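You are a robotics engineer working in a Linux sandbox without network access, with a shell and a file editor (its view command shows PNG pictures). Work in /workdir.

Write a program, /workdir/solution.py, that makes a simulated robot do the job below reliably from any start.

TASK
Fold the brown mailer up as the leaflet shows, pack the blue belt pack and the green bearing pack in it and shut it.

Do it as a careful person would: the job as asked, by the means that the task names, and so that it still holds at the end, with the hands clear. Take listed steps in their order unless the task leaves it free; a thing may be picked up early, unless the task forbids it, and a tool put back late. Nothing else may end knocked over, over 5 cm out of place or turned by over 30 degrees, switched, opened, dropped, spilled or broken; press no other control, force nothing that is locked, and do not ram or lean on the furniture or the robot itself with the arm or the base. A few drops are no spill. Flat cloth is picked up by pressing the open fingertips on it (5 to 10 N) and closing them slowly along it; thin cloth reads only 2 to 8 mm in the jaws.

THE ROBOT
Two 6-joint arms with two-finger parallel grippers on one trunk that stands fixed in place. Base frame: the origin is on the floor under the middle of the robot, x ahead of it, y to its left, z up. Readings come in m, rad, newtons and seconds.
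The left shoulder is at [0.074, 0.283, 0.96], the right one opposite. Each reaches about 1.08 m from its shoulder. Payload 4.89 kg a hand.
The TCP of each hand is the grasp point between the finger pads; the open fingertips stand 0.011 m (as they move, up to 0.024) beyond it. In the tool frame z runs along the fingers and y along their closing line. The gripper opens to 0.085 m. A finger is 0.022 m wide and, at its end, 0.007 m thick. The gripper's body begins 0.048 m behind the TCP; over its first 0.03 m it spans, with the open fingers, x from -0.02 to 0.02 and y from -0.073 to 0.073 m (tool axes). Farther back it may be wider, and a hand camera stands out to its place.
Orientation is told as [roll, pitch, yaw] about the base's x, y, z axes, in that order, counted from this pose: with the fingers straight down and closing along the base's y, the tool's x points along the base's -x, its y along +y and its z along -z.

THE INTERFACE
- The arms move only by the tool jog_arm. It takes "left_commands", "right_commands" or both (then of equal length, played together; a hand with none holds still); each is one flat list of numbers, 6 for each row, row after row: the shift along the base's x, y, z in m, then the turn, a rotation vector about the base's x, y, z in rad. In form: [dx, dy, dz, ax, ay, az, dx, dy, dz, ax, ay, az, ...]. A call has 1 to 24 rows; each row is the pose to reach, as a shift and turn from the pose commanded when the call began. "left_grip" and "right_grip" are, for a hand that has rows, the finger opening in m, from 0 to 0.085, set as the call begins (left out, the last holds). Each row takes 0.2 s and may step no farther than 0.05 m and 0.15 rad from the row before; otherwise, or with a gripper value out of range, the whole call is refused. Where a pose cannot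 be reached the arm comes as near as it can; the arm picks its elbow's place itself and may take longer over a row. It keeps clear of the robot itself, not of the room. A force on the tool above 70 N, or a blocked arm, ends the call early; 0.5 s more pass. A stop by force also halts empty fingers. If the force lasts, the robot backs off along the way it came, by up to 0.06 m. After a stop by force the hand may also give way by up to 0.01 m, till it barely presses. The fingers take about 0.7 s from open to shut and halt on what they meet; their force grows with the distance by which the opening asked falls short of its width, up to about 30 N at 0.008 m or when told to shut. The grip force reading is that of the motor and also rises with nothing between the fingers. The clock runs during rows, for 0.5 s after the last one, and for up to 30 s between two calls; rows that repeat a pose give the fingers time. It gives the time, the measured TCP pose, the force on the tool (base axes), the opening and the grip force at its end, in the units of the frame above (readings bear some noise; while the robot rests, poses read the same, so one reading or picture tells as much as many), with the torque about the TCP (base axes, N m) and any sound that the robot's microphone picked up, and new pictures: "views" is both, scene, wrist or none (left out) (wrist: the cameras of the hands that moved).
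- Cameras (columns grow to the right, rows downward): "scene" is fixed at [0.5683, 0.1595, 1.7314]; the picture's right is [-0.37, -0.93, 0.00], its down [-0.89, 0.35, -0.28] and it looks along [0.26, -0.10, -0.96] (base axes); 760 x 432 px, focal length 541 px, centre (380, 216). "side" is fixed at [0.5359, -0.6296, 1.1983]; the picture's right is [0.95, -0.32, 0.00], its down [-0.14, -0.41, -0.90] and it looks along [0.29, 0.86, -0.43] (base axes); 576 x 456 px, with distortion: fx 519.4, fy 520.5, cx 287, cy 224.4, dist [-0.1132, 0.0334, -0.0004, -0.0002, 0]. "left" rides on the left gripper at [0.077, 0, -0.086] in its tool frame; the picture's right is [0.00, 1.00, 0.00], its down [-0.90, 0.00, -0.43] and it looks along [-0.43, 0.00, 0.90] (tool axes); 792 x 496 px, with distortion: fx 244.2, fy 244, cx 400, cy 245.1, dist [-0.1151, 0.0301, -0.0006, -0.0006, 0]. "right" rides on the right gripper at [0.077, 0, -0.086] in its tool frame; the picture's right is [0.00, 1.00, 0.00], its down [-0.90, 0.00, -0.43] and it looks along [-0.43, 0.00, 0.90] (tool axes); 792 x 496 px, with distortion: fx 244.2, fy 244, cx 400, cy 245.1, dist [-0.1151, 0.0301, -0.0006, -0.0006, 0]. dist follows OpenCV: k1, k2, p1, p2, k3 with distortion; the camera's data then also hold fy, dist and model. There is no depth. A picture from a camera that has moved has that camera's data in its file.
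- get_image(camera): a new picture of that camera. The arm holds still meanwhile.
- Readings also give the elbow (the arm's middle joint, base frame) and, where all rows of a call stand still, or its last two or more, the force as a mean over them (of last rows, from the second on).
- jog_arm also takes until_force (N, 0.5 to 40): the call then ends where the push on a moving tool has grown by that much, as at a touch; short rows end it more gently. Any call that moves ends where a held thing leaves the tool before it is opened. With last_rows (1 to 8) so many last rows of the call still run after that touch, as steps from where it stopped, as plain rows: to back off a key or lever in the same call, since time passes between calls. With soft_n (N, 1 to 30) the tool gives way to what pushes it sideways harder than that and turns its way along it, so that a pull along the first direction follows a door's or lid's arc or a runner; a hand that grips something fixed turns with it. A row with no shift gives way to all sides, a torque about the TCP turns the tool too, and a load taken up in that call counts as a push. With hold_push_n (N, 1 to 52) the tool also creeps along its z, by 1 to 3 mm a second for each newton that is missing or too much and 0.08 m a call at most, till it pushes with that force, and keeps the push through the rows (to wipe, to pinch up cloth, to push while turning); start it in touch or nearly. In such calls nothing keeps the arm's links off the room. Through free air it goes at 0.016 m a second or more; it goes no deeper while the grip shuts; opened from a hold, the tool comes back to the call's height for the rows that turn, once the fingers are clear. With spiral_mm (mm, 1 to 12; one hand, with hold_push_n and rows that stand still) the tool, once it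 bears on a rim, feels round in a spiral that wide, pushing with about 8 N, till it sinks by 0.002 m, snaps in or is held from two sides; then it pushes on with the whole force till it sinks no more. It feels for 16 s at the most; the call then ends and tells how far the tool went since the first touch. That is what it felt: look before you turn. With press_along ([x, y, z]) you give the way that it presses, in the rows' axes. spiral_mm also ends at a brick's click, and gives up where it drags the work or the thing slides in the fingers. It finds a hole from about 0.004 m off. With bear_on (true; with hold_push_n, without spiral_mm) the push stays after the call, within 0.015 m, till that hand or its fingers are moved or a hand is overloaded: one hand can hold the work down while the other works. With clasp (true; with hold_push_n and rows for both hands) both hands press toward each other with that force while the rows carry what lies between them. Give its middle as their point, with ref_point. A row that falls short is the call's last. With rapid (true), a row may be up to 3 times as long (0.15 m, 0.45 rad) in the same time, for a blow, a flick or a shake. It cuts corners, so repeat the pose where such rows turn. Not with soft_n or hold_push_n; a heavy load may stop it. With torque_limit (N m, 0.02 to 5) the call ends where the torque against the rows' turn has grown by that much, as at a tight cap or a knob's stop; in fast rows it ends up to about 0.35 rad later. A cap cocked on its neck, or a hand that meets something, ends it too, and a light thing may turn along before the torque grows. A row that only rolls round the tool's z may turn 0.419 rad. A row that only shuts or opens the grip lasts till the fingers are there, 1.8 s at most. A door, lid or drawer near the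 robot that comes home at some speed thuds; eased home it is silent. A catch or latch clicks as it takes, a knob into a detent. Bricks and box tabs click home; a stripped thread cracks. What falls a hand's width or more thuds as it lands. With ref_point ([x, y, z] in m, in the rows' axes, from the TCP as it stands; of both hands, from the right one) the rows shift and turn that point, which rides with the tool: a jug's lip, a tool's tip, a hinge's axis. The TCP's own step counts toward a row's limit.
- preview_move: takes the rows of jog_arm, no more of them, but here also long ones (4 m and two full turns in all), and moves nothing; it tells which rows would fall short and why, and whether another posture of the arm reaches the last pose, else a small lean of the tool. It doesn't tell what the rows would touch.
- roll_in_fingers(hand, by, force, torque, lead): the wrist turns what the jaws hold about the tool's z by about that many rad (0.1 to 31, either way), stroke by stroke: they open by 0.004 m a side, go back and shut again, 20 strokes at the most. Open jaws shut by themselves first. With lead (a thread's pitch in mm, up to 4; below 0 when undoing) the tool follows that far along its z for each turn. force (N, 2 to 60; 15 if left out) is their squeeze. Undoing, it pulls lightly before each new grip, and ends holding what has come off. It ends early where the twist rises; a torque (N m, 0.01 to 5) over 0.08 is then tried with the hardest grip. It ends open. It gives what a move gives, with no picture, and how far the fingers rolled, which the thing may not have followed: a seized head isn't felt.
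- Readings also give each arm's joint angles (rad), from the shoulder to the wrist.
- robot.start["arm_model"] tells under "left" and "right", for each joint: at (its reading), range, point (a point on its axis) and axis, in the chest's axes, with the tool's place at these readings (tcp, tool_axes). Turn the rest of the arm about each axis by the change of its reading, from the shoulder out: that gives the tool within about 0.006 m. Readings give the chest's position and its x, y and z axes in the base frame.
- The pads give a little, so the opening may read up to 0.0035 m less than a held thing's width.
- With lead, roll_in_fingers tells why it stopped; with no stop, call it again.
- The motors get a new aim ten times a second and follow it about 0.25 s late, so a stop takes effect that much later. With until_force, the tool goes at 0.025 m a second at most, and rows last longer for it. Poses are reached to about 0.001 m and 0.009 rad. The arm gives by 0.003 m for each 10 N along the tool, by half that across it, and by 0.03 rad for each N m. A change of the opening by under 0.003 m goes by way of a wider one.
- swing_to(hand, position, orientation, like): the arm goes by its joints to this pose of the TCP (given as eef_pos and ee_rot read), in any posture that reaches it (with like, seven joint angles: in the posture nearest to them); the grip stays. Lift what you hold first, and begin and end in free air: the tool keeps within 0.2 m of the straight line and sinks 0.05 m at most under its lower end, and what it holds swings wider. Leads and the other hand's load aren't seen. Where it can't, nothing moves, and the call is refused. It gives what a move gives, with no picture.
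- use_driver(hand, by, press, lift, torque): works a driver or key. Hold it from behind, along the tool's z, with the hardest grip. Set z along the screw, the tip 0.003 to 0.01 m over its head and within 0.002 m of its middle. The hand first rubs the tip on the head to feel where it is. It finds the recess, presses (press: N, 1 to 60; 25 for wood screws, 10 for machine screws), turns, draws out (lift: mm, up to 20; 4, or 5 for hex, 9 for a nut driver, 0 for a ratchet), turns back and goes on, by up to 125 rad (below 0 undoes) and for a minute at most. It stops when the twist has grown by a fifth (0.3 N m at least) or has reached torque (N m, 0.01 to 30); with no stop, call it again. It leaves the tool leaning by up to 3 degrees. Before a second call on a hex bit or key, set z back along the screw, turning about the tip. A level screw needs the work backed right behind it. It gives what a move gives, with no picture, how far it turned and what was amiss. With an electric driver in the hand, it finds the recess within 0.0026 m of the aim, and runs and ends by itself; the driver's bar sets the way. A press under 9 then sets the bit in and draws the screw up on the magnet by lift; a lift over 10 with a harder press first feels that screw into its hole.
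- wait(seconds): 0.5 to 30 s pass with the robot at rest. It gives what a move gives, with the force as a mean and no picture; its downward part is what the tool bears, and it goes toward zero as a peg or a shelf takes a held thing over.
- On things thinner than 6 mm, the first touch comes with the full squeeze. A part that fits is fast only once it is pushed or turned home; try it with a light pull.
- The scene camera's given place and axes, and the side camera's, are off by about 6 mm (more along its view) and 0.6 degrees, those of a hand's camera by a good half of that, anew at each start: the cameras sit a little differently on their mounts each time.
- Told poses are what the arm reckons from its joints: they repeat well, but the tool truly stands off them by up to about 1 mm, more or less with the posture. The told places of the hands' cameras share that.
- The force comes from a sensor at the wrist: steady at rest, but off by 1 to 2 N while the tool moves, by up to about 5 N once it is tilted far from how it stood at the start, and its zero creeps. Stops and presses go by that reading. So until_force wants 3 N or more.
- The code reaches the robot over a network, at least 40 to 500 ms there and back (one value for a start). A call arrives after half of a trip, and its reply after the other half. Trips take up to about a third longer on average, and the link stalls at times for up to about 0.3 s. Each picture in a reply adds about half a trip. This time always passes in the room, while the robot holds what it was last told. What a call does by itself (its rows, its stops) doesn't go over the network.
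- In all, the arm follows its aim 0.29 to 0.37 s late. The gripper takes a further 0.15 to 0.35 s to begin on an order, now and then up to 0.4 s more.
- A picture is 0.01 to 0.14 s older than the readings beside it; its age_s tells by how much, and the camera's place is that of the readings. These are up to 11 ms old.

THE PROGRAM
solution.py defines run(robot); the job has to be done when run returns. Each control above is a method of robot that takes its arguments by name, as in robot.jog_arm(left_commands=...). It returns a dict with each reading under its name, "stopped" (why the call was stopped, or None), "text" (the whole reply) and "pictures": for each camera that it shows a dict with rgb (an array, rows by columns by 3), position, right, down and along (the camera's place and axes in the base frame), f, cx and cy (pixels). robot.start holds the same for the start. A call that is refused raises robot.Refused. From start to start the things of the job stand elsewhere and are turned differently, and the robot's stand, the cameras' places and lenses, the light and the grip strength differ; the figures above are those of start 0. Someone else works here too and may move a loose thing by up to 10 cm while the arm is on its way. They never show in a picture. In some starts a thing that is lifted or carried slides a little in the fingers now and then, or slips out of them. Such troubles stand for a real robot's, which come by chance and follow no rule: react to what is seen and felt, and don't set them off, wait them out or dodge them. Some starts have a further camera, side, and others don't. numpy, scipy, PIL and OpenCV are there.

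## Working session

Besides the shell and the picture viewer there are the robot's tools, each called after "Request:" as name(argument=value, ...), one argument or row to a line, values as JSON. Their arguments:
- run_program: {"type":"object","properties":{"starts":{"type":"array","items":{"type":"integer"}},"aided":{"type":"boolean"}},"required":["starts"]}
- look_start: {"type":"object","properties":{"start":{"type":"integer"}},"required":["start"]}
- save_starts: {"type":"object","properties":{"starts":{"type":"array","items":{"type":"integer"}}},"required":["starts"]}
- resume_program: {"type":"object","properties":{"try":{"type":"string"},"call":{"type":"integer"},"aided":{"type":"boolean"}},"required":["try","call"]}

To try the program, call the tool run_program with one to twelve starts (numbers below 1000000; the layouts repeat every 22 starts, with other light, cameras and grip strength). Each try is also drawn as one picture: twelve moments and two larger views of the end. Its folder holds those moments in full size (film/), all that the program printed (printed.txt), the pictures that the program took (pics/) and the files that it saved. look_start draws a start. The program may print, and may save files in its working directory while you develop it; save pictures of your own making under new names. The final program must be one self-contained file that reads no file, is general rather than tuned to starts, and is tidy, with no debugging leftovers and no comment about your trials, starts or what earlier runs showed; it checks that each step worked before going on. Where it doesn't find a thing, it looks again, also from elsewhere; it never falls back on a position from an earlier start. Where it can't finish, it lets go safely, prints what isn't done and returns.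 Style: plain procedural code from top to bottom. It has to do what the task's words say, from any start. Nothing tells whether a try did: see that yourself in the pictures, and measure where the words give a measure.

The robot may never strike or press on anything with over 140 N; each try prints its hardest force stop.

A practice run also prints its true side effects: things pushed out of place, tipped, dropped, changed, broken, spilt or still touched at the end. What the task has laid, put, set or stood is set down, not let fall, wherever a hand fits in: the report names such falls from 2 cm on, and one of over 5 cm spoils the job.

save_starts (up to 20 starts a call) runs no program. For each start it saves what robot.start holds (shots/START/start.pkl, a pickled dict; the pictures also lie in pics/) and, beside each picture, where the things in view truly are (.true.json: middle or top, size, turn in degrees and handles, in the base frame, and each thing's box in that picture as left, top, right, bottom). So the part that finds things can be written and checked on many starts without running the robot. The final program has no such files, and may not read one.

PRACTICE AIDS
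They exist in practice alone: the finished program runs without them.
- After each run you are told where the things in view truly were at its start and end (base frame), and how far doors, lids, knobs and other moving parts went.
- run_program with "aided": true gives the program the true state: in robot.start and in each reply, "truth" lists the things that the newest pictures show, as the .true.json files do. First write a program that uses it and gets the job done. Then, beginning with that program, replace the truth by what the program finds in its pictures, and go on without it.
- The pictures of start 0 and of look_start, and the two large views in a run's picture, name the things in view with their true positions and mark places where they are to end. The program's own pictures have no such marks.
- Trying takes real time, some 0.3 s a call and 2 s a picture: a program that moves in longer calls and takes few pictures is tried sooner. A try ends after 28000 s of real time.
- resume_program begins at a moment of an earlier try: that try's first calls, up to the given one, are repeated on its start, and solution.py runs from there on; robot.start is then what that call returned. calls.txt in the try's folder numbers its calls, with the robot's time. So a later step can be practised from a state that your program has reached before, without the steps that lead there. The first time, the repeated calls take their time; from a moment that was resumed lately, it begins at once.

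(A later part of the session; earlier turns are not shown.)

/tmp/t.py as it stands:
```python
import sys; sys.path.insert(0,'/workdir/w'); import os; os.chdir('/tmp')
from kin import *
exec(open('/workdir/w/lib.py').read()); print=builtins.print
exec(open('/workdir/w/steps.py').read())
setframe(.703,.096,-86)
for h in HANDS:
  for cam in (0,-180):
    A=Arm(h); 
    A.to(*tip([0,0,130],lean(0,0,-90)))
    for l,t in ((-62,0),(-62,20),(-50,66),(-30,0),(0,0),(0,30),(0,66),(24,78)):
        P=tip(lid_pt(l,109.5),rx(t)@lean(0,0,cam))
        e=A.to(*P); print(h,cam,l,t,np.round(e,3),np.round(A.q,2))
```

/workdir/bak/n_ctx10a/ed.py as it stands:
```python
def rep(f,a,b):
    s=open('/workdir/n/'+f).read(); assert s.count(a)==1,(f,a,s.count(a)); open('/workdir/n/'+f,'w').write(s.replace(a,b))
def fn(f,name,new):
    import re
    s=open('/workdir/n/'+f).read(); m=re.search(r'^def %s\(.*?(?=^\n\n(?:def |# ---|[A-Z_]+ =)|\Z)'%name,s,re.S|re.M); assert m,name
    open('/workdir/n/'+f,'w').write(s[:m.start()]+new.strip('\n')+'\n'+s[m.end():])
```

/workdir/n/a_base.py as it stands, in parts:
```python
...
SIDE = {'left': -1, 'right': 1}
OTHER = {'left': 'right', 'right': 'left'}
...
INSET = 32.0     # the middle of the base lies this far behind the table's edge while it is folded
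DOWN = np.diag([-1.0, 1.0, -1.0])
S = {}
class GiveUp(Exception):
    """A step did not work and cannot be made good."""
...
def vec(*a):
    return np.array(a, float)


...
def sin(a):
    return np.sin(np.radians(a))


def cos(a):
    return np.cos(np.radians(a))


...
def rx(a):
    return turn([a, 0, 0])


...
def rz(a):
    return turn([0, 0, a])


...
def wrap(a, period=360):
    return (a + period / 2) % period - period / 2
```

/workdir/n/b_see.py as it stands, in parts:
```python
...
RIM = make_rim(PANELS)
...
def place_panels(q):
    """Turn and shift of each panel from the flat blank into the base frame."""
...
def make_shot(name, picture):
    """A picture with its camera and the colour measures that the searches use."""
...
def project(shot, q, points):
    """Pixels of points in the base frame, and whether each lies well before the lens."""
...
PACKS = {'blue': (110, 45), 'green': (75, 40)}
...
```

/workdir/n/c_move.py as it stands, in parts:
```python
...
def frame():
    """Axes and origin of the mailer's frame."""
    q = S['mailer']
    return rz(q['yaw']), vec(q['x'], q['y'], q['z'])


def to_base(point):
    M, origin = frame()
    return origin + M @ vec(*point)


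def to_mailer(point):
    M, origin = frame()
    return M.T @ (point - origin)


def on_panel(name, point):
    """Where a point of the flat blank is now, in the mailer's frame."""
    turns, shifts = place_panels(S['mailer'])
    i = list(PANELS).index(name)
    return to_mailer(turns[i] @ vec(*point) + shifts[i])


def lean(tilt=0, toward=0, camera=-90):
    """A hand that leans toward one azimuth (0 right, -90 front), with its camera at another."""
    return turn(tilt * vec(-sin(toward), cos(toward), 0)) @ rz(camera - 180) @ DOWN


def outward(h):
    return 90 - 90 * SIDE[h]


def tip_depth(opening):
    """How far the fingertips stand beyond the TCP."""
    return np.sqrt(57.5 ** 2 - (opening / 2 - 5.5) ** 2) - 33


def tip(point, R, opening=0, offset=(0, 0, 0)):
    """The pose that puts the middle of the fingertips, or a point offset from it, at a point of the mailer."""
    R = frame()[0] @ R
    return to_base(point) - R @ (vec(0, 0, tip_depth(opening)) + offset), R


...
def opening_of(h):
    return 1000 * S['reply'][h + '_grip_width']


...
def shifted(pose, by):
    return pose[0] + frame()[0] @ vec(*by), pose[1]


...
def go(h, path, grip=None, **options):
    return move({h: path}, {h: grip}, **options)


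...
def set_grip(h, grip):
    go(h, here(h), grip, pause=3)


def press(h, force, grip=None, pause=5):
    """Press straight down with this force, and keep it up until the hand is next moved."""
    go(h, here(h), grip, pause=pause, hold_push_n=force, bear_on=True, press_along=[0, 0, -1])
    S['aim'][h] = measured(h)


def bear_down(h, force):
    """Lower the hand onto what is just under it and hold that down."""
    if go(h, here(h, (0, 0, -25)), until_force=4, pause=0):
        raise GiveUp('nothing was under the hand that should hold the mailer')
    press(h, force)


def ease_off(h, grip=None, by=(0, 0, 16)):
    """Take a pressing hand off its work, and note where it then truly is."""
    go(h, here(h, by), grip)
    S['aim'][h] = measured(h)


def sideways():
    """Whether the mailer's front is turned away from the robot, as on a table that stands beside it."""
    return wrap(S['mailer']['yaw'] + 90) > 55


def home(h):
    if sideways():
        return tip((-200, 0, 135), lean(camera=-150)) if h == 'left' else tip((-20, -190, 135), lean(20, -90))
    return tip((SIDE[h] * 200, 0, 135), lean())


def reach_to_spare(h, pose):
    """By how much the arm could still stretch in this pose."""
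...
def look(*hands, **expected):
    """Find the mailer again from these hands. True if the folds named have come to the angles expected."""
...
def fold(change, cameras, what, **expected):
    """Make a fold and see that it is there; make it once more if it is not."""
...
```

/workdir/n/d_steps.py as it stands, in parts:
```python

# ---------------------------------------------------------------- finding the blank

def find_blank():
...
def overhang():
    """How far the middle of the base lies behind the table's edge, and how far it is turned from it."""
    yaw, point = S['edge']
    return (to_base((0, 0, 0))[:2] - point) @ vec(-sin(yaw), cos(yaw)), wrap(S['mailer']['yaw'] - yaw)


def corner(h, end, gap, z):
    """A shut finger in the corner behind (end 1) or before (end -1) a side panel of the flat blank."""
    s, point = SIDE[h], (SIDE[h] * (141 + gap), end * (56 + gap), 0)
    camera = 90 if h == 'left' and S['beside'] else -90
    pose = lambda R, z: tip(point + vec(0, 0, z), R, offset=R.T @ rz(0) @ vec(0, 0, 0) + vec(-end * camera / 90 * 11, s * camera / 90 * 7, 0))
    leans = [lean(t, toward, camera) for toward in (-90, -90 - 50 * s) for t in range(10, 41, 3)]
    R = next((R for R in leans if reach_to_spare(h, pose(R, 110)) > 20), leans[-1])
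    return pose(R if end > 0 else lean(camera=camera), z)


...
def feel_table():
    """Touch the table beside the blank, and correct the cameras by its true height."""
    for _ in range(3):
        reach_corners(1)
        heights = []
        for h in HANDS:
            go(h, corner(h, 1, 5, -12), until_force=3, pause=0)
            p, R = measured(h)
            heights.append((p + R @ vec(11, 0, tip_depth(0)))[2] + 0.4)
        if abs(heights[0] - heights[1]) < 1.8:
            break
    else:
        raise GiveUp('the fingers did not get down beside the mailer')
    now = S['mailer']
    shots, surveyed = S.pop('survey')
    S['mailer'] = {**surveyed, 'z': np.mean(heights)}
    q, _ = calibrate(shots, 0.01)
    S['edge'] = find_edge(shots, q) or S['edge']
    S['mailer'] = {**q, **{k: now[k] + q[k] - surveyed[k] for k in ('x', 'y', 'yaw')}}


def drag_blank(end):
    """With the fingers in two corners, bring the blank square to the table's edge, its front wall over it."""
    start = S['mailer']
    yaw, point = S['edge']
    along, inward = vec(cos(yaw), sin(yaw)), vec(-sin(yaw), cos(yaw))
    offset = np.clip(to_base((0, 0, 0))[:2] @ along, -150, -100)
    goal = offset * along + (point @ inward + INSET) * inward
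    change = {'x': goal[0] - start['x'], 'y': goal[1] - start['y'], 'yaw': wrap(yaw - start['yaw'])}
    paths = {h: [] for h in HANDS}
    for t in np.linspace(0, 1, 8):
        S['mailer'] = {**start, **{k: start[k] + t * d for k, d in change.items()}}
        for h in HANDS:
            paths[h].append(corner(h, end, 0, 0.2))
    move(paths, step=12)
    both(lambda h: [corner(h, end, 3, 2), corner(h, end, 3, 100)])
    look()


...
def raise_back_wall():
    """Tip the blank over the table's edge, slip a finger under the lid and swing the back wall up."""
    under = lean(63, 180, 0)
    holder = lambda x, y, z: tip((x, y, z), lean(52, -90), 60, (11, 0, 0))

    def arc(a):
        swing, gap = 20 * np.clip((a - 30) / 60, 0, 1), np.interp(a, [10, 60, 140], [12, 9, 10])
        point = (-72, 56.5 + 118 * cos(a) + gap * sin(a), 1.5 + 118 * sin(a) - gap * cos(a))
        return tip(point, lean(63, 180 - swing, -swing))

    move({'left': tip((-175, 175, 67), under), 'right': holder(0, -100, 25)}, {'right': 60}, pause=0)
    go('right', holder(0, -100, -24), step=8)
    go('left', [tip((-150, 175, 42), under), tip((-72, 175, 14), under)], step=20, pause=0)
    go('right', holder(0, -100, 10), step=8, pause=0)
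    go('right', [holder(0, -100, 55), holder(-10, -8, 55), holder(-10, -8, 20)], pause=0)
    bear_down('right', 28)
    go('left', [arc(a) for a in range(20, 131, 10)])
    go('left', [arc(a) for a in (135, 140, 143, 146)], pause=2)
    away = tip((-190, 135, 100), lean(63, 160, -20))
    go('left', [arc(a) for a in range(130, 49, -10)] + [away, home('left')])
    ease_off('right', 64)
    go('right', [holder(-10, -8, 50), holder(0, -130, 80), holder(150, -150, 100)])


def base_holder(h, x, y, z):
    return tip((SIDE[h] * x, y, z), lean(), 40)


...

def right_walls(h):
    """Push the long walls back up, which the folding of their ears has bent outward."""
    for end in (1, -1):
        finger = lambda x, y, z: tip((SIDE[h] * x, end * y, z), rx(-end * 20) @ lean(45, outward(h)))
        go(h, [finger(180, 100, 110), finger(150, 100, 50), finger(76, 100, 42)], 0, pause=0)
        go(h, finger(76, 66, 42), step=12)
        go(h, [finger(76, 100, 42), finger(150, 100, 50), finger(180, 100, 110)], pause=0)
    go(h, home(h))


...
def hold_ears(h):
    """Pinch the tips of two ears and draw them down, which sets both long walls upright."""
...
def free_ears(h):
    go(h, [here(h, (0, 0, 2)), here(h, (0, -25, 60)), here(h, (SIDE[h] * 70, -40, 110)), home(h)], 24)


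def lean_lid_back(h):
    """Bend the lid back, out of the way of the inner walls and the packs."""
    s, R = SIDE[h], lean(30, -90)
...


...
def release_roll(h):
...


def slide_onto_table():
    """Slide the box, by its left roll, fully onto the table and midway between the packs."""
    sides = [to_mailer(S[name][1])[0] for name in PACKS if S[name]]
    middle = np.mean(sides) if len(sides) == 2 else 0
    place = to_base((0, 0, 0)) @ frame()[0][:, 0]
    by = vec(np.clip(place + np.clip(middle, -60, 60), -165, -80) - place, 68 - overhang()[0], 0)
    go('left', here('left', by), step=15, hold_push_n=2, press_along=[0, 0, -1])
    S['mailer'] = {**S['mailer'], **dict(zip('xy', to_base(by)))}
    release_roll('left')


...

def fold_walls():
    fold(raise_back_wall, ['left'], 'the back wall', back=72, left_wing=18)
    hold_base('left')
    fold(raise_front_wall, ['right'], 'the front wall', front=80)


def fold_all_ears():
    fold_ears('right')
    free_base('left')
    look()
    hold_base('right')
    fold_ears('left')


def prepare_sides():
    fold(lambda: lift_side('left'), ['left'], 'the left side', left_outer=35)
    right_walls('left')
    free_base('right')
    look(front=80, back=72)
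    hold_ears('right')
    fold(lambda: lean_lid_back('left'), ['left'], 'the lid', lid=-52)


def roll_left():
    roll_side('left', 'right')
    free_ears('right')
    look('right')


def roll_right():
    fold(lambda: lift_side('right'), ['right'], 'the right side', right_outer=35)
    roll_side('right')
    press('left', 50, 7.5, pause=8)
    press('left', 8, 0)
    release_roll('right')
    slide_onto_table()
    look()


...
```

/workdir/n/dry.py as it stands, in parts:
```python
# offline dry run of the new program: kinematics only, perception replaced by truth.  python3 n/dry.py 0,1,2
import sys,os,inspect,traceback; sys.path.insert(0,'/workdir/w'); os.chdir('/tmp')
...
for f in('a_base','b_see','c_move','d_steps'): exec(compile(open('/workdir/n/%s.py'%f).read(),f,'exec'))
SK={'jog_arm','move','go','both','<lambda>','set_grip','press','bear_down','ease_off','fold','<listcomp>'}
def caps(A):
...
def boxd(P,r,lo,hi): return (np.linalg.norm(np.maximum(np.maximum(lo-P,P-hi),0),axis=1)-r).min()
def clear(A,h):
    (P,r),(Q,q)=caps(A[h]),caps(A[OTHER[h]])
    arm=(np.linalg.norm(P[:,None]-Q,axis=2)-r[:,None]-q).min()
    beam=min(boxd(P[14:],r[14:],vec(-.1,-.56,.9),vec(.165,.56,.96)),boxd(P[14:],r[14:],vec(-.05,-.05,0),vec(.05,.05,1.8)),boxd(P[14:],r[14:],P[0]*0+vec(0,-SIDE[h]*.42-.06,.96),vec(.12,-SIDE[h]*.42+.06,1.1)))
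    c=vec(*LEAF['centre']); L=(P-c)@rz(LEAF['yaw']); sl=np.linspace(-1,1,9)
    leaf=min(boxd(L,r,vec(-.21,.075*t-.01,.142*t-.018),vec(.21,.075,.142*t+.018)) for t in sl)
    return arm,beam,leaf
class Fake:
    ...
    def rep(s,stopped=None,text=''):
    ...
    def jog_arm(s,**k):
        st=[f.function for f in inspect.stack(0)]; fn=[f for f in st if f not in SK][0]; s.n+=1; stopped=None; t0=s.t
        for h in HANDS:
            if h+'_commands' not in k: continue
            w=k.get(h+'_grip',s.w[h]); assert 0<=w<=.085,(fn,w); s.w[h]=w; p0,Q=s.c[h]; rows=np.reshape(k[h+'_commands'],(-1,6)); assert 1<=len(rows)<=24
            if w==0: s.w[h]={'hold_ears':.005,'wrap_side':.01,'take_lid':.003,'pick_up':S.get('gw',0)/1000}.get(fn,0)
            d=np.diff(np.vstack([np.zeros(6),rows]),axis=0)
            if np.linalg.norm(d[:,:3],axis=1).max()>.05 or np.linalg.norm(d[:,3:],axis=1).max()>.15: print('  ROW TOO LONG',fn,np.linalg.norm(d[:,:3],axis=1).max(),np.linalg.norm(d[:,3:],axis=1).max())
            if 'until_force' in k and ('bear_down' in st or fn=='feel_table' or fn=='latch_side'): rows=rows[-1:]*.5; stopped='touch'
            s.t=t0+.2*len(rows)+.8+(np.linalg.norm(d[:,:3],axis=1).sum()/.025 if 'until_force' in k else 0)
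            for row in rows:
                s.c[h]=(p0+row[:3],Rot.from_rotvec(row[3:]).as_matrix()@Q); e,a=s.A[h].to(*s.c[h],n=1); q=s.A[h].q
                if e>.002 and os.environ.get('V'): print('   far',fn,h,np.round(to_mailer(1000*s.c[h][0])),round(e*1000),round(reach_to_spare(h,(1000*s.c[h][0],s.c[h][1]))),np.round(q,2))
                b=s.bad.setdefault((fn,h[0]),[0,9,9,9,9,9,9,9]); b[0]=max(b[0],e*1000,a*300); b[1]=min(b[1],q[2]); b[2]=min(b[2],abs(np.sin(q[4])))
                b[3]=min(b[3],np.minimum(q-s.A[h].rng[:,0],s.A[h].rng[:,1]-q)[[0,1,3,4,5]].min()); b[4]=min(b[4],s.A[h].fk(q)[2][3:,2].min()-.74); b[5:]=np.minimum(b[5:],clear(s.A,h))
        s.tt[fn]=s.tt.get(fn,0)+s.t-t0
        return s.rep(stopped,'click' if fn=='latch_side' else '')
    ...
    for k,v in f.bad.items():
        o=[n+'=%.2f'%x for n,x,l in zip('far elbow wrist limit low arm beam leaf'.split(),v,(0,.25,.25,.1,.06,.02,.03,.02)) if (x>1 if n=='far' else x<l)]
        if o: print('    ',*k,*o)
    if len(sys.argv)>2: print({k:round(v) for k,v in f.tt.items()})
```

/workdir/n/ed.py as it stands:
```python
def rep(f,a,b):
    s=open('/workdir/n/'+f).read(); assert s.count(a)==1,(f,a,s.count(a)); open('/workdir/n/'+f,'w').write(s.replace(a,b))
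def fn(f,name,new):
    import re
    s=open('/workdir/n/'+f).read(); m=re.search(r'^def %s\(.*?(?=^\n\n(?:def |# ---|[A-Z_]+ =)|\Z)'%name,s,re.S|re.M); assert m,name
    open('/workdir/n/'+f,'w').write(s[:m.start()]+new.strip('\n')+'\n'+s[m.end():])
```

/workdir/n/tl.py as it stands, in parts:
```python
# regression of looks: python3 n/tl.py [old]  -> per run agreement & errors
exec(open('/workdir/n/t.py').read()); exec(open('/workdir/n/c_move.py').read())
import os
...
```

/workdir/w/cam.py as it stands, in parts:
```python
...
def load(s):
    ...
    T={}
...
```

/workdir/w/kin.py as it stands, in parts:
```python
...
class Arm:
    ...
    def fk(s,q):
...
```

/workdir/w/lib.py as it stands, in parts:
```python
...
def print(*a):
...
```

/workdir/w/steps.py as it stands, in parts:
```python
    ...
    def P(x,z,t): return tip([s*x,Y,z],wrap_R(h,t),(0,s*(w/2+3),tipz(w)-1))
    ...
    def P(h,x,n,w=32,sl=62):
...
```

```bash
cd /workdir && python3 - <<'E'
exec(open('/workdir/n/ed.py').read())
s=open('n/c_move.py').read()
a=s.index('def sideways():'); b=s.index('def home(h):')
s=s[:a]+'''def table_beside():
    """Whether the table stands at the robot's left and not before it."""
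    return wrap(S['edge'][0] + 90) > 45


def sideways():
    """Whether the mailer still faces the edge of such a table, and so turns its left side to the robot."""
    return table_beside() and wrap(S['mailer']['yaw'] - S['edge'][0]) > -50


'''+s[b:]
open('n/c_move.py','w').write(s)
fn('d_steps.py','corner','''
def corner(h, end, gap, z):
    """A shut finger in the corner behind (end 1) or before (end -1) a side panel of the flat blank."""
    s, camera = SIDE[h], 90 if h == 'left' and sideways() else -90
    pose = lambda R, z: tip((s * (141 + gap), end * (56 + gap), z), R, offset=-sin(camera) * vec(11 * end, 7 * s, 0))
    leans = [lean(tilt, toward, camera) for toward in (-90, -90 - 50 * s) for tilt in range(10, 41, 3)]
    R = next((R for R in leans if reach_to_spare(h, pose(R, 110)) > 20), leans[-1])
    return pose(R if end > 0 else lean(camera=camera), z)
''')
rep('d_steps.py',"heights.append((p + R @ vec(11, 0, tip_depth(0)))[2] + 0.4)","heights.append(p[2] + tip_depth(0) * R[2, 2] - 11 * abs(R[2, 0]) - 7 * abs(R[2, 1]) + 0.4)")
rep('d_steps.py',"offset = np.clip(to_base((0, 0, 0))[:2] @ along, -150, -100)","offset = CX if sideways() else np.clip(to_base((0, 0, 0))[:2] @ along, -150, -100)")
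s=open('n/d_steps.py').read()
a=s.index('def base_holder('); b=s.index('def right_walls(')
s=s[:a]+'''def base_holder(side, x, y, z):
    return tip((SIDE[side] * x, y, z), lean(), 40)


def hold_base(h, side):
    """Hold the base down with two fingers, toward one side of it."""
    go(h, [base_holder(h, 200, 5, 130)] + [base_holder(side, 32, *p) for p in ((5, 110), (17, 50), (17, 14))], 40)
    bear_down(h, 25)


def free_base(h, side):
    ease_off(h, 44)
    go(h, [base_holder(side, 32, 10, 50), base_holder(side, 32, 5, 110), home(h)], 0)


def raise_front_wall(side):
    """From under the overhang, swing the front wall up and well past upright, so that it stays."""
    s = SIDE[side]
    finger = lambda x, y, z: tip((s * x, y, z), lean(45, -90))

    def arc(a):
        r, gap = np.interp(a, [0, 90], [50, 42]), np.interp(a, [0, 45, 90, 135, 180], [15, 13, 9, 2, 9])
        return finger(62, -56.5 - r * cos(a) - gap * sin(a), 1.5 + r * sin(a) - gap * cos(a))

    go('right', [finger(150 * s, -150, 100), finger(62, -150, 40), finger(62, -150, -22), finger(62, -112, -22)], 0)
    go('right', [arc(a) for a in range(10, 161, 10)])
    go('right', [arc(a) for a in range(165, 186, 5)], until_force=12, pause=0)
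    away = [finger(62, -120, 60), finger(90, -120, 110), tip((s * 190, -30, 130), lean(20, outward(side)))]
    go('right', [arc(a) for a in range(165, 59, -15)] + away)


def fold_ear(h, side, wall):
    """Push an ear round its crease until it nearly lies on its wall; it springs back to square."""
    s, end, tilt = SIDE[side], (1 if wall == 'back' else -1), S['mailer'][wall]
    up, inward, out = vec(0, end * cos(tilt), sin(tilt)), vec(0, -end * sin(tilt), cos(tilt)), vec(s, 0, 0)
    crease = vec(s * 90, end * 56.5, 1.5) + 24 * up

    def point(a, gap=10):
        return crease + 36 * (cos(a) * out + sin(a) * inward) + gap * (sin(a) * out - cos(a) * inward)

    def hand(a):
        pitch = np.interp(a, [30, 120], [-end * (95 - tilt), 12 * (end > 0)])
        return rx(pitch) @ lean(np.interp(a, [30, 110], [45, 25]), outward(side))

    behind = point(0, 28)
    go(h, [tip((s * 180, behind[1], 110), hand(0)), tip((s * 175, behind[1], 50), hand(0)), tip(behind, hand(0))], 0)
    go(h, [tip(point(a), hand(a)) for a in np.linspace(0, 160, 12)])
    away = [tip((s * 150, end * 45, 45), hand(60)), tip((s * 180, end * 45, 110), hand(60))]
    go(h, [tip(point(a), hand(a)) for a in np.linspace(145, 60, 6)] + away)


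def bend_wing(h, side):
    """Give a wing of the lid a first bend, so that the hand gets past it to the back ear."""
    finger = lambda x, before: tip(on_panel('lid', (SIDE[side] * x, 180, before)), lean(50, outward(side)))
    go(h, [finger(175, 50), finger(165, -22), finger(113, -22), finger(113, 70), finger(180, 70)], 0, step=30)


def fold_ears(h, side):
    fold(lambda: fold_ear(h, side, 'front'), [h], f'the {side} front ear', **{side + ' front ear': 83})
    if S['mailer'][side + ' wing'] < 12:
        bend_wing(h, side)
    fold(lambda: fold_ear(h, side, 'back'), [h], f'the {side} back ear', **{side + ' back ear': 83, side + ' wing': 47})


def lift_side(h, side):
    """From under the overhang, crease a side panel so that it stands off the table."""
    s = SIDE[side]
    finger = lambda x, y, z: tip((s * x, y, z), lean(50, -90))

    def arc(a):
        gap = np.interp(a, [0, 90], [13, 8])
        return finger(93.3 + 95 * cos(a) + gap * sin(a), np.interp(a, [0, 15], [-46, -40]),
                      1.5 + 95 * sin(a) - gap * cos(a))

    def lift():
        go(h, [finger(190, -90, 100), finger(188, -80, -25), finger(188, -47, -25)], 0)
        go(h, [arc(a) for a in range(0, 81, 10)])
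        away = [shifted(arc(20), (0, -45, 0)), shifted(arc(20), (s * 40, -45, 90))]
        go(h, [arc(a) for a in range(70, 19, -10)] + away + [tip((s * 220, -20, 135), lean(15, -90))])

    fold(lift, [h], f'the {side} side', **{side + ' outer': 35})


def move_box(h, goal, **options):
    """Slide and turn the box, which this hand grips, to a new place and yaw."""
    start, (p, R) = S['mailer'], S['aim'][h]
    point, R, path = to_mailer(p), frame()[0].T @ R, []
    for t in np.linspace(0, 1, 9):
        S['mailer'] = {**start, **{k: start[k] + t * (v - start[k]) for k, v in zip(('x', 'y', 'yaw'), goal)}}
        path.append((to_base(point), frame()[0] @ R))
    go(h, path, step=15, **options)


def by_edge(offset, inset, skew):
    """Place and yaw of a mailer so far along the table's edge, so far behind it and so much turned from it."""
    yaw, point = S['edge']
    along, inward = vec(cos(yaw), sin(yaw)), vec(-sin(yaw), cos(yaw))
    return *(offset * along + (point @ inward + inset) * inward), S['mailer']['yaw'] - overhang()[1] + skew


def turn_to_robot():
    """Pinch the front wall and turn the mailer by it, till each arm has one side of it before it."""
    for _ in range(3):
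        R = lean(90 - S['mailer']['front'], -90, -180)
        jaws = lambda above: tip(on_panel('front', (32, -90 - above, 1.5)), R)
        go('left', [shifted(jaws(80), (-100, 20, 20)), jaws(80), jaws(0)], 30)
        set_grip('left', 0)
        if opening_of('left') > 1.5:
            move_box('left', by_edge(*GOAL))
        set_grip('left', 30)
        go('left', [jaws(80), home('left')])
        look()
        if abs(overhang()[1] - GOAL[2]) < 8:
            go('right', home('right'))
            return
    raise GiveUp('the mailer could not be turned toward the robot')


'''+s[b:]
s=s.replace("finger(150 * s, -150, 100), finger(62","finger(150 * s, -150, 100), finger(62")
open('n/d_steps.py','w').write(s)
rep('d_steps.py',"""    yaw, point = S['edge']
    along, inward = vec(cos(yaw), sin(yaw)), vec(-sin(yaw), cos(yaw))
    offset = CX if sideways() else np.clip(to_base((0, 0, 0))[:2] @ along, -150, -100)
    goal = offset * along + (point @ inward + INSET) * inward
    change = {'x': goal[0] - start['x'], 'y': goal[1] - start['y'], 'yaw': wrap(yaw - start['yaw'])}
""","""    goal = by_edge(CX if sideways() else np.clip(along_edge(), -150, -100), INSET, 0)
    change = {k: v - start[k] for k, v in zip(('x', 'y', 'yaw'), goal)}
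""")
rep('d_steps.py','''def corner(h, end''','''def along_edge():
    yaw = S['edge'][0]
    return to_base((0, 0, 0))[:2] @ vec(cos(yaw), sin(yaw))


def corner(h, end''')
fn('d_steps.py','slide_onto_table','''
def slide_onto_table():
    """Slide the box, by its left roll, fully onto the table and midway between the packs."""
    sides = [to_mailer(S[name][1])[0] for name in PACKS if S[name]]
    middle = np.clip(np.mean(sides), -60, 60) if len(sides) == 2 else 0
    goal = (*GOAL2, -90) if table_beside() else (np.clip(along_edge() + middle, -165, -80), 68, overhang()[1])
    move_box('left', by_edge(*goal), hold_push_n=2, press_along=[0, 0, -1])
    release_roll('left')
''')
s=open('n/d_steps.py').read()
a=s.index('def fold_walls('); b=s.index('def roll_left(')
s=s[:a]+'''def fold_walls():
    side = 'left' if sideways() else 'right'
    fold(raise_back_wall, ['left'], 'the back wall', back=72, left_wing=18)
    hold_base('left', OTHER[side])
    fold(lambda: raise_front_wall(side), ['right'], 'the front wall', front=80)


def fold_all_ears():
    """Fold the four ears in and lift the left side. A mailer that lies sideways is turned on the way."""
    if sideways():
        fold_ears('right', 'left')
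        lift_side('right', 'left')
        go('right', home('right'))
        free_base('left', 'right')
        look()
        turn_to_robot()
        h = 'right'
    else:
        fold_ears('right', 'right')
        free_base('left', 'left')
        look()
        h = 'left'
    hold_base(OTHER[h], OTHER[h])
    fold_ears(h, h)
    if h == 'left':
        lift_side(h, h)
    right_walls(h)
    free_base(OTHER[h], OTHER[h])
    look(front=80, back=72)


def prepare_sides():
    hold_ears('right')
    fold(lambda: lean_lid_back('left'), ['left'], 'the lid', lid=-52)


'''+s[b:]
s=s.replace("fold(lambda: lift_side('right'), ['right'], 'the right side', right_outer=35)","lift_side('right', 'right')")
s=s.replace("\n# ---------------------------------------------------------------- finding the blank","CX=620; GOAL=(540,105,-65); GOAL2=(620,100)\n# ---------------------------------------------------------------- finding the blank",1)
open('n/d_steps.py','w').write(s)
# dry run: arm-vs-mailer clearance, wall
s=open('n/dry.py').read()
s=s.replace("    return arm,beam,leaf","""    box=9
    if 'mailer' in S:
        Rr,tt=place_panels(S['mailer']); M=(np.einsum('nij,nj->ni',Rr[RIM[0][::4]],RIM[1][::4])+tt[RIM[0][::4]])/1000
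        box=(np.linalg.norm(P[14:35,None]-M,axis=2)-r[14:35,None]).min()
    return arm,beam,leaf,box""").replace("[0,9,9,9,9,9,9,9]","[0,9,9,9,9,9,9,9,9]").replace("arm beam leaf'","arm beam leaf box'").replace(".02,.03,.02))",".02,.03,.02,.02))").replace("'take_lid':.003,","'take_lid':.003,'turn_to_robot':.003,").replace("SK={'jog_arm',","SK={'jog_arm','move_box',")
open('n/dry.py','w').write(s)
E
X="stop=lambda:exec('raise GiveUp(1)')
pack_both=lambda:0" python3 n/dry.py 9,12,3
```

```text
START 9
The mailer is folded, packed and shut.
  t 409 calls 167
     reach_corners l arm=-0.01
     reach_corners r arm=-0.05
     feel_table l arm=0.01
     feel_table r arm=0.01
     drag_blank l arm=0.01
     raise_back_wall l far=631.63 limit=0.00 low=0.05 beam=-0.04
     hold_base l far=593.11 limit=0.00 box=0.01
     raise_front_wall r arm=0.00
     fold_ear r arm=-0.01 beam=-0.04
     lift r beam=0.02
     free_base l far=632.10 limit=0.00
     turn_to_robot l far=924.46 limit=0.00
     wrap_side l far=28.48 beam=-0.04 leaf=0.00
START 12
The mailer is folded, packed and shut.
  t 407 calls 167
     raise_back_wall l far=631.63 limit=0.00 low=0.05 beam=-0.04
     hold_base l far=593.11 limit=0.00 box=0.01
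     raise_front_wall r arm=0.00
     fold_ear r arm=-0.01 beam=-0.04
     lift r beam=0.02
     free_base l far=632.10 limit=0.00
     turn_to_robot l far=924.46 limit=0.00
     wrap_side l far=28.48 beam=-0.04 leaf=0.00
START 3
The mailer is folded, packed and shut.
  t 384 calls 160
     raise_back_wall r beam=0.00
     raise_front_wall r arm=0.01 beam=0.00
     fold_ear r arm=0.01
     fold_ear l arm=0.01
```

```bash
cd /workdir && python3 - <<'E'
exec(open('/workdir/n/ed.py').read())
s=open('n/dry.py').read()
a=s.index("                b=s.bad.setdefault"); b=s.index("        s.tt[fn]=")
s=s[:a]+"""                v=[-max(e*1000,a*300),q[2],abs(np.sin(q[4])),np.minimum(q-s.A[h].rng[:,0],s.A[h].rng[:,1]-q)[[0,1,2,3,4,5]].min(),s.A[h].fk(q)[2][3:,2].min()-.74,*clear(s.A,h)]
                b=s.bad.setdefault((fn,h[0]),[(9,)]*9)
                for i,x in enumerate(v):
                    if x<b[i][0]: b[i]=(x,'%s %s q%s'%(s.n,np.round(to_mailer(1000*s.c[h][0])).astype(int) if 'mailer' in S else '',np.round(np.degrees(q)).astype(int)))
"""+s[b:]
a=s.index("        o=[n+'=%.2f'"); b=s.index("    if len(sys.argv)>2")
s=s[:a]+"""        o=[n+'=%.2f'%x[0]+(' @'+x[1]+'\\n         ' if os.environ.get('W') else '') for n,x,l in zip('far elbow wrist limit low arm beam leaf box'.split(),v,(-1,.25,.25,.1,.06,.02,.03,.02,.02)) if x[0]<l]
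        if o: print('    ',*k,' '.join(o).rstrip())
"""+s[b:]
open('n/dry.py','w').write(s)
rep('d_steps.py',"""    away = tip((-190, 135, 100), lean(63, 160, -20))
    go('left', [arc(a) for a in range(130, 49, -10)] + [away, home('left')])
""","""    away = [tip((-190, 135, 100), lean(63, 160, -20))] + [tip((-230, 30, 150), lean(15, 180, 80))] * int(sideways())
    go('left', [arc(a) for a in range(130, 49, -10)] + away + [home('left')])
""")
E
for cx in 680 720; do W=1 X="CX=$cx
pack_both=lambda:0" python3 n/dry.py 9; done
```

```text
START 9
The mailer is folded, packed and shut.
  t 412 calls 167
     reach_corners l arm=-0.01 @3 [-153   68  136] q[ 24  15 114 120  96 -35]
     reach_corners r arm=-0.05 @3 [ 35   4 160] q[ 36  45  68 128  90 -16]
     feel_table l arm=0.01 @5 [-153   68   27] q[ 24  26 119 137  96 -35]
     feel_table r arm=0.01 @6 [146  66  28] q[ 36  73  35 123  79 -83]
     drag_blank l arm=-0.02 @7 [-148   63   26] q[ 24  33 108 137  99 -66]
     drag_blank r arm=-0.02 @7 [ 55 203  27] q[ 34  72  35 121  82 -80]
     raise_back_wall l far=-55.98 @18 [-210  142  111] q[   8   49  152  264   79 -175]
          limit=0.00 @16 [-94 155  81] q[  13   50  133  246   99 -175]
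          low=0.05 @11 [-94 175  25] q[  12   60  130  253  101 -174]
          beam=-0.02 @18 [-218  110  129] q[  25   29  147  227  104 -150]
          leaf=0.01 @11 [-94 175  25] q[  12   60  130  253  101 -174]
     hold_base l box=0.01 @23 [32 17 24] q[ 19  49  78 127  90 109]
     raise_front_wall r arm=0.01 @26 [-62 -43  48] q[ 11  43 105 159  46 -74]
     fold_ear r arm=0.00 @33 [-70  39  53] q[ 33  43  98 169  94 -55]
          beam=0.01 @29 [-197  -93  127] q[ 33  28 134 208 104 -56]
     wrap_side l far=-28.48 @72 [-260  -10   43] q[-48  33 164 196  40 -19]
          limit=0.00 @72 [-267  -10   82] q[-50   8 164 169  41 -21]
          beam=-0.04 @72 [-273  -10  121] q[-52 -13 164 143  41 -24]
          leaf=0.00 @72 [-260  -10   43] q[-48  33 164 196  40 -19]
START 9
The mailer is folded, packed and shut.
  t 414 calls 168
     reach_corners l arm=-0.01 @3 [-153   68  136] q[ 24  15 114 120  96 -35]
     reach_corners r arm=-0.05 @3 [ 35   4 160] q[ 36  45  68 128  90 -16]
     feel_table l arm=0.01 @5 [-153   68   27] q[ 24  26 119 137  96 -35]
     feel_table r arm=0.01 @6 [146  66  28] q[ 36  73  35 123  79 -83]
     drag_blank l arm=-0.04 @7 [-160   65   26] q[ 23  35 104 135  99 -64]
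     drag_blank r arm=-0.05 @7 [ 30 196  27] q[ 34  73  33 120  82 -79]
     raise_back_wall l far=-58.81 @18 [-210  142  111] q[   6   46  147  256   78 -175]
          limit=0.00 @11 [-94 175  25] q[  11   59  125  247  100 -175]
          low=0.05 @11 [-94 175  25] q[  11   59  125  247  100 -175]
          beam=0.02 @18 [-218  110  129] q[  22   30  143  224  102 -152]
          leaf=0.01 @11 [-94 175  25] q[  11   59  125  247  100 -175]
     hold_base l box=0.01 @23 [32 17 24] q[ 18  53  70 123  90 108]
     raise_front_wall r arm=0.01 @26 [-62 -43  48] q[ 11  46  98 154  46 -75]
     fold_ear r arm=-0.00 @33 [-70  39  53] q[ 31  46  93 166  93 -57]
     wrap_side l far=-28.48 @73 [-260  -10   43] q[-48  33 164 196  40 -19]
          limit=0.00 @73 [-267  -10   82] q[-50   8 164 169  41 -21]
          beam=-0.04 @73 [-273  -10  121] q[-52 -13 164 143  41 -24]
          leaf=0.00 @73 [-260  -10   43] q[-48  33 164 196  40 -19]
```

```bash
cd /workdir
python3 - <<'E'
exec(open('/workdir/n/ed.py').read())
fn('d_steps.py','corner','''
def corner(h, end, gap, z):
    """A shut finger in the corner behind (end 1) or before (end -1) a side panel of the flat blank."""
    s, toward = (-SIDE[h], -170 if h == 'left' else -90) if sideways() else (SIDE[h], -90)
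    pose = lambda tilt, z: tip((s * (141 + gap), end * (56 + gap), z), lean(tilt, toward), offset=(11 * end, 7 * s, 0))
    tilt = next((t for t in range(10, 40, 3) if reach_to_spare(h, pose(t, 110)) > 20), 40)
    return pose(tilt if end > 0 or toward < -90 else 0, z)
''')
rep('d_steps.py',"""    under = lean(63, 180, 0)
""","""    tilt, roll = (53, -28) if sideways() else (63, 0)
    under = lambda swing=0: lean(tilt, 180 - swing, -swing) @ rz(-roll)
""")
rep('d_steps.py',"return tip(point, lean(63, 180 - swing, -swing))","return tip(point, under(swing))")
rep('d_steps.py',"tip((-175, 175, 67), under)","tip((-175, 175, 67), under())")
rep('d_steps.py',"[tip((-150, 175, 42), under), tip((-72, 175, 14), under)]","[tip((-150, 175, 42), under()), tip((-72, 175, 14), under())]")
rep('d_steps.py',"""    away = [tip((-190, 135, 100), lean(63, 160, -20))] + [tip((-230, 30, 150), lean(15, 180, 80))] * int(sideways())
    go('left', [arc(a) for a in range(130, 49, -10)] + away + [home('left')])
""","""    go('left', [arc(a) for a in range(130, 49, -10)] + [tip((-190, 135, 100), under(20)), home('left')])
""")
fn('d_steps.py','turn_to_robot','''
def turn_mailer(place):
    """Pinch the front wall and turn the mailer by it to a new place on a table beside the robot."""
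    for _ in range(3):
        R = lean(90 - S['mailer']['front'], -90, -180)
        jaws = lambda above: tip(on_panel('front', (32, -90 - above, 1.5)), R)
        go('right', (to_base((0, 0, 135)) - vec(0, 330, 0), DOWN))
        go('left', [shifted(jaws(80), (-100, 20, 20)), jaws(80), jaws(0)], 30)
        set_grip('left', 0)
        if opening_of('left') > 1.5:
            move_box('left', by_edge(*place))
        set_grip('left', 30)
        go('left', [jaws(80), home('left')])
        go('right', home('right'))
        look()
        if abs(overhang()[1] - place[2]) < 8:
            return
    raise GiveUp('the mailer could not be turned')
''')
rep('d_steps.py',"        turn_to_robot()\n","        turn_mailer(GOAL1)\n")
rep('d_steps.py',"""def prepare_sides():
""","""def prepare_sides():
    if table_beside():
        turn_mailer(GOAL2)
""")
rep('d_steps.py',"""    free_ears('right')
    look('right')
""","""    free_ears('right')
    if table_beside():
        go('right', (to_base((0, 0, 135)) - vec(0, 400, 0), DOWN))
        move_box('left', by_edge(*GOAL3), hold_push_n=2, press_along=[0, 0, -1])
        press('left', 8)
        go('right', home('right'))
    look('right')
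""")
fn('d_steps.py','slide_onto_table','''
def slide_onto_table():
    """Slide the box, by its left roll, fully onto the table and midway between the packs."""
    sides = [to_mailer(S[name][1])[0] for name in PACKS if S[name]]
    middle = np.clip(np.mean(sides), -60, 60) if len(sides) == 2 else 0
    place = np.clip(along_edge() + middle, -165, -80), 68, overhang()[1]
    move_box('left', by_edge(*place), hold_push_n=2, press_along=[0, 0, -1])
''')
rep('d_steps.py',"""    slide_onto_table()
    look()""","""    if not table_beside():
        slide_onto_table()
    release_roll('left')
    look()""")
rep('d_steps.py',"CX=620; GOAL=(540,105,-65); GOAL2=(620,100)","CX=720; GOAL1=(620,100,-75); GOAL2=(720,70,-5); GOAL3=(630,98,-90)")
rep('c_move.py',"return tip((-200, 0, 135), lean(camera=-150)) if h == 'left' else tip((-20, -190, 135), lean(20, -90))","return tip((-200, 20, 135), lean()) if h == 'left' else tip((20, -200, 135), lean(20, -90))")
rep('c_move.py',"> -50","> -45")
s=open('n/dry.py').read().replace("turn_to_robot","turn_mailer"); open('n/dry.py','w').write(s)
E
W=1 X="pack_both=lambda:0" python3 n/dry.py 9
```

```text
START 9
The mailer is folded, packed and shut.
  t 440 calls 177
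     raise_back_wall l arm=-0.01 @9 [-92 143  95] q[ 11  32 126 199  92 142]
     hold_base l box=0.01 @22 [32 17 24] q[ 18  53  70 123  90 108]
     raise_front_wall r arm=0.01 @25 [-62 -43  48] q[ 11  46  98 154  46 -75]
     fold_ear r arm=-0.00 @32 [-70  39  53] q[ 31  46  93 166  93 -57]
     lean_lid_back l arm=-0.00 @77 [-30 -12 171] q[ 27  44  64  96 118 115]
     wrap_side l beam=-0.04 @79 [-273  -10  121] q[ 43  28 134 194 130 122]
     latch_side l arm=-0.03 @94 [-89  16  40] q[ 31  51  76 101 132 126]
     latch_side r arm=-0.03 @97 [91 -4 19] q[ 16  64  60 137  58 -65]
     free_ears r arm=-0.04 @100 [ 91 -29  79] q[ 14  57  63 133  57 -67]
     roll_left r arm=0.01 @101 [  21 -226  156] q[  6  33  88 126  72 -71]
```

```bash
cd /workdir && cat > /tmp/scan.py <<'E'
import copy
pack_both=lambda:0
def prepare_sides(_p=prepare_sides):
    global GOAL2
    f=S['robot']; s0={k:copy.deepcopy(v) for k,v in S.items() if k!='robot'}; f0=copy.deepcopy(f.__dict__)
    for cx in (720,760,800):
      for ins in (40,100):
        for yaw in (-10,-20,-30,-40):
            S.update(copy.deepcopy(s0)); f.__dict__=copy.deepcopy(f0); f.bad={}; GOAL2=(cx,ins,yaw)
            _p(); roll_left()
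            print(GOAL2,' '.join('%s.%s:%s=%.0f'%(k[0][:6],k[1],n,x[0]*(1 if n=='far' else 1000)) for k,v in f.bad.items() for n,x,l in zip('far elbow wrist limit low arm beam leaf box'.split(),v,(-1,.25,.25,.1,.06,.01,.02,.02,.01)) if x[0]<l),flush=True)
    raise SystemExit
E
X="$(cat /tmp/scan.py)" python3 n/dry.py 12
```

```text
START 12
(720, 40, -10) lean_l.l:arm=1 wrap_s.l:beam=-33 latch_.l:arm=-24 latch_.r:arm=-24 free_e.r:arm=-36
(720, 40, -20) wrap_s.l:beam=-25 latch_.l:arm=4 latch_.r:arm=4 free_e.r:arm=-13
(720, 40, -30) wrap_s.l:beam=-7 free_e.r:arm=7
(720, 40, -40) free_e.r:arm=7
(720, 100, -10) lean_l.l:arm=9 wrap_s.l:beam=-37 latch_.l:arm=-12 latch_.r:arm=-12 free_e.r:arm=-27
(720, 100, -20) wrap_s.l:beam=-29 free_e.r:arm=-1
(720, 100, -30) wrap_s.l:beam=-11 free_e.r:arm=7
(720, 100, -40) wrap_s.l:beam=16 wrap_s.l:leaf=15 free_e.r:arm=7
(760, 40, -10) lean_l.l:arm=0 wrap_s.l:beam=4 latch_.l:arm=-26 latch_.r:arm=-26 free_e.r:arm=-37
(760, 40, -20) wrap_s.l:beam=13 latch_.l:arm=2 latch_.r:arm=2 free_e.r:arm=-14
(760, 40, -30) free_e.r:arm=7
(760, 40, -40) wrap_s.l:leaf=15 free_e.r:arm=7
(760, 100, -10) lean_l.l:arm=8 wrap_s.l:beam=1 latch_.l:arm=-14 latch_.r:arm=-14 free_e.r:arm=-29
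(760, 100, -20) wrap_s.l:beam=10 free_e.r:arm=-3
(760, 100, -30) free_e.r:arm=7
(760, 100, -40) wrap_s.l:leaf=-8 free_e.r:arm=7
(800, 40, -10) lean_l.l:arm=-1 latch_.l:arm=-27 latch_.r:arm=-27 free_e.r:arm=-38
(800, 40, -20) latch_.l:arm=0 latch_.r:arm=0 free_e.r:arm=-16
(800, 40, -30) free_e.r:arm=7
(800, 40, -40) wrap_s.l:leaf=2 free_e.r:arm=7
(800, 100, -10) lean_l.l:arm=6 latch_.l:arm=-17 latch_.r:arm=-17 free_e.r:far=-30 free_e.r:elbow=35 free_e.r:limit=0 free_e.r:arm=-30
(800, 100, -20) free_e.r:arm=-5
(800, 100, -30) wrap_s.l:leaf=15 free_e.r:arm=7
(800, 100, -40) wrap_s.l:leaf=-28 free_e.r:arm=7
```

```bash
cd /workdir && python3 - <<'E'
exec(open('/workdir/n/t.py').read())
d=pickle.load(open('shots/9/start.pkl','rb'))
ims=[]
for c in('side','scene'):
    sh=make_shot(c,d['pictures'][c]); im=cv2.resize(d['pictures'][c]['rgb'][...,::-1],None,fx=1.5,fy=1.5); im=cv2.convertScaleAbs(im,alpha=1.6)
    def line(a,b,col):
        P=project(sh,{},np.linspace(a,b,20))[0]*1.5; cv2.polylines(im,[P.astype(np.int32)],False,col,1)
    for z in(900,960): line((165,-560,z),(165,560,z),(0,0,255))
    for z in(740,800): line((165,-560,z),(165,560,z),(0,255,0))
    line((60,420,800),(60,420,960),(0,255,255)); line((60,420,960),(60,420,1120),(255,0,255))
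    ims.append(cv2.resize(im,(int(im.shape[1]*648/im.shape[0]),648)))
cv2.imwrite('/tmp/m.png',np.hstack(ims))
E
```

```text
(no output)
```

View /tmp/m.png

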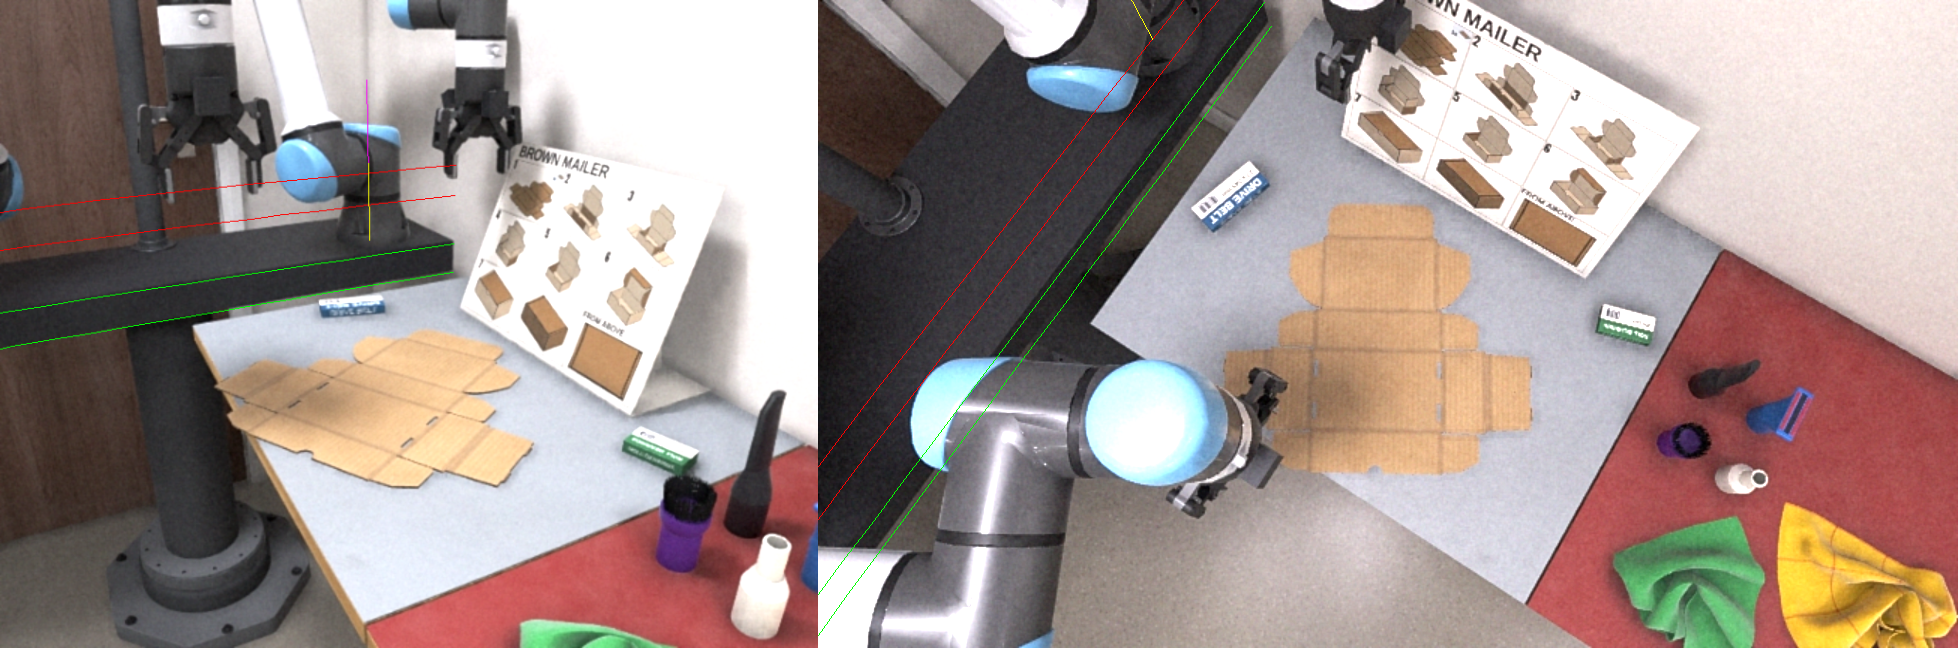

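```bash
cd /workdir && python3 - <<'E'
s=open('n/dry.py').read()
a=s.index("    beam=min("); b=s.index("    c=vec(*LEAF")
s=s[:a]+"""    beam=min(boxd(P[14:],r[14:],vec(-.1,-.56,.74),vec(.165,.56,.8)),boxd(P[14:],r[14:],vec(-.03,-.03,0),vec(.03,.03,1.8)),*(boxd(P[21:],r[21:],vec(0,y-.06,.8),vec(.12,y+.06,1.03)) for y in(-.42,.42)),(np.linalg.norm(P[28:,None]-P[:7],axis=2)-r[28:,None]-.06).min())
"""+s[b:]
open('n/dry.py','w').write(s)
s=open('/tmp/scan.py').read().replace("(720,760,800)","(660,700,740)").replace("(40,100)","(80,)").replace("(-10,-20,-30,-40)","(-25,-30,-35,-40)"); open('/tmp/scan.py','w').write(s)
E
X="$(cat /tmp/scan.py)" python3 n/dry.py 12;  for cx in 620 660; do W=1 X="CX=$cx; GOAL2=(720,80,-32)
pack_both=lambda:0" python3 n/dry.py 9; done
```

```text
START 12
(660, 80, -25) wrap_s.l:beam=-18 free_e.r:arm=7
(660, 80, -30) wrap_s.l:limit=59 wrap_s.l:beam=-20 free_e.r:arm=7
(660, 80, -35) wrap_s.l:limit=21 wrap_s.l:beam=-24 free_e.r:arm=7
(660, 80, -40) wrap_s.l:limit=6 wrap_s.l:beam=-20 free_e.r:arm=7
(700, 80, -25) wrap_s.l:beam=-13 free_e.r:arm=7
(700, 80, -30) wrap_s.l:beam=-8 free_e.r:arm=7
(700, 80, -35) wrap_s.l:beam=2 free_e.r:arm=7
(700, 80, -40) wrap_s.l:beam=17 free_e.r:arm=7
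(740, 80, -25) wrap_s.l:beam=17 free_e.r:arm=7
(740, 80, -30) free_e.r:arm=7
(740, 80, -35) free_e.r:arm=7
(740, 80, -40) wrap_s.l:leaf=10 free_e.r:arm=7
START 9
The mailer is folded, packed and shut.
  t 437 calls 177
     raise_back_wall l limit=0.07 @18 [-208  142  115] q[ 11  39 160 251  83 147]
          arm=-0.01 @9 [-92 143  95] q[ 14  27 140 208  94 144]
          beam=-0.02 @11 [-169  175   57] q[ 18  51 150 253 104 163]
     hold_base l box=0.01 @22 [32 17 24] q[ 20  43  89 132  90 110]
     raise_front_wall r arm=0.01 @25 [-62 -43  48] q[ 12  39 115 166  46 -73]
     fold_ear r arm=-0.01 @31 [-197   97  126] q[ 61  39  97 144 139 -42]
          beam=0.01 @28 [-168  -93   52] q[ 36  42 136 222 105 -54]
     wrap_side l beam=0.01 @79 [-260  -10   43] q[  6  49 148 247  85  73]
     free_ears r arm=0.01 @100 [  20 -208  158] q[ 12  23 107 144  76 -44]
START 9
The mailer is folded, packed and shut.
  t 437 calls 177
     raise_back_wall l arm=-0.01 @9 [-92 143  95] q[ 13  29 135 204  94 143]
          beam=0.00 @11 [-182  175   69] q[ 16  46 148 246 103 162]
     hold_base l box=0.01 @22 [32 17 24] q[ 19  47  82 129  90 109]
     raise_front_wall r arm=0.01 @25 [-62 -43  48] q[ 12  42 108 161  46 -74]
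     fold_ear r arm=0.00 @32 [-70  39  53] q[ 34  42 101 170  95 -54]
     wrap_side l beam=0.01 @79 [-260  -10   43] q[  6  49 148 247  85  73]
     free_ears r arm=0.01 @100 [  20 -208  158] q[ 12  23 107 144  76 -44]
```

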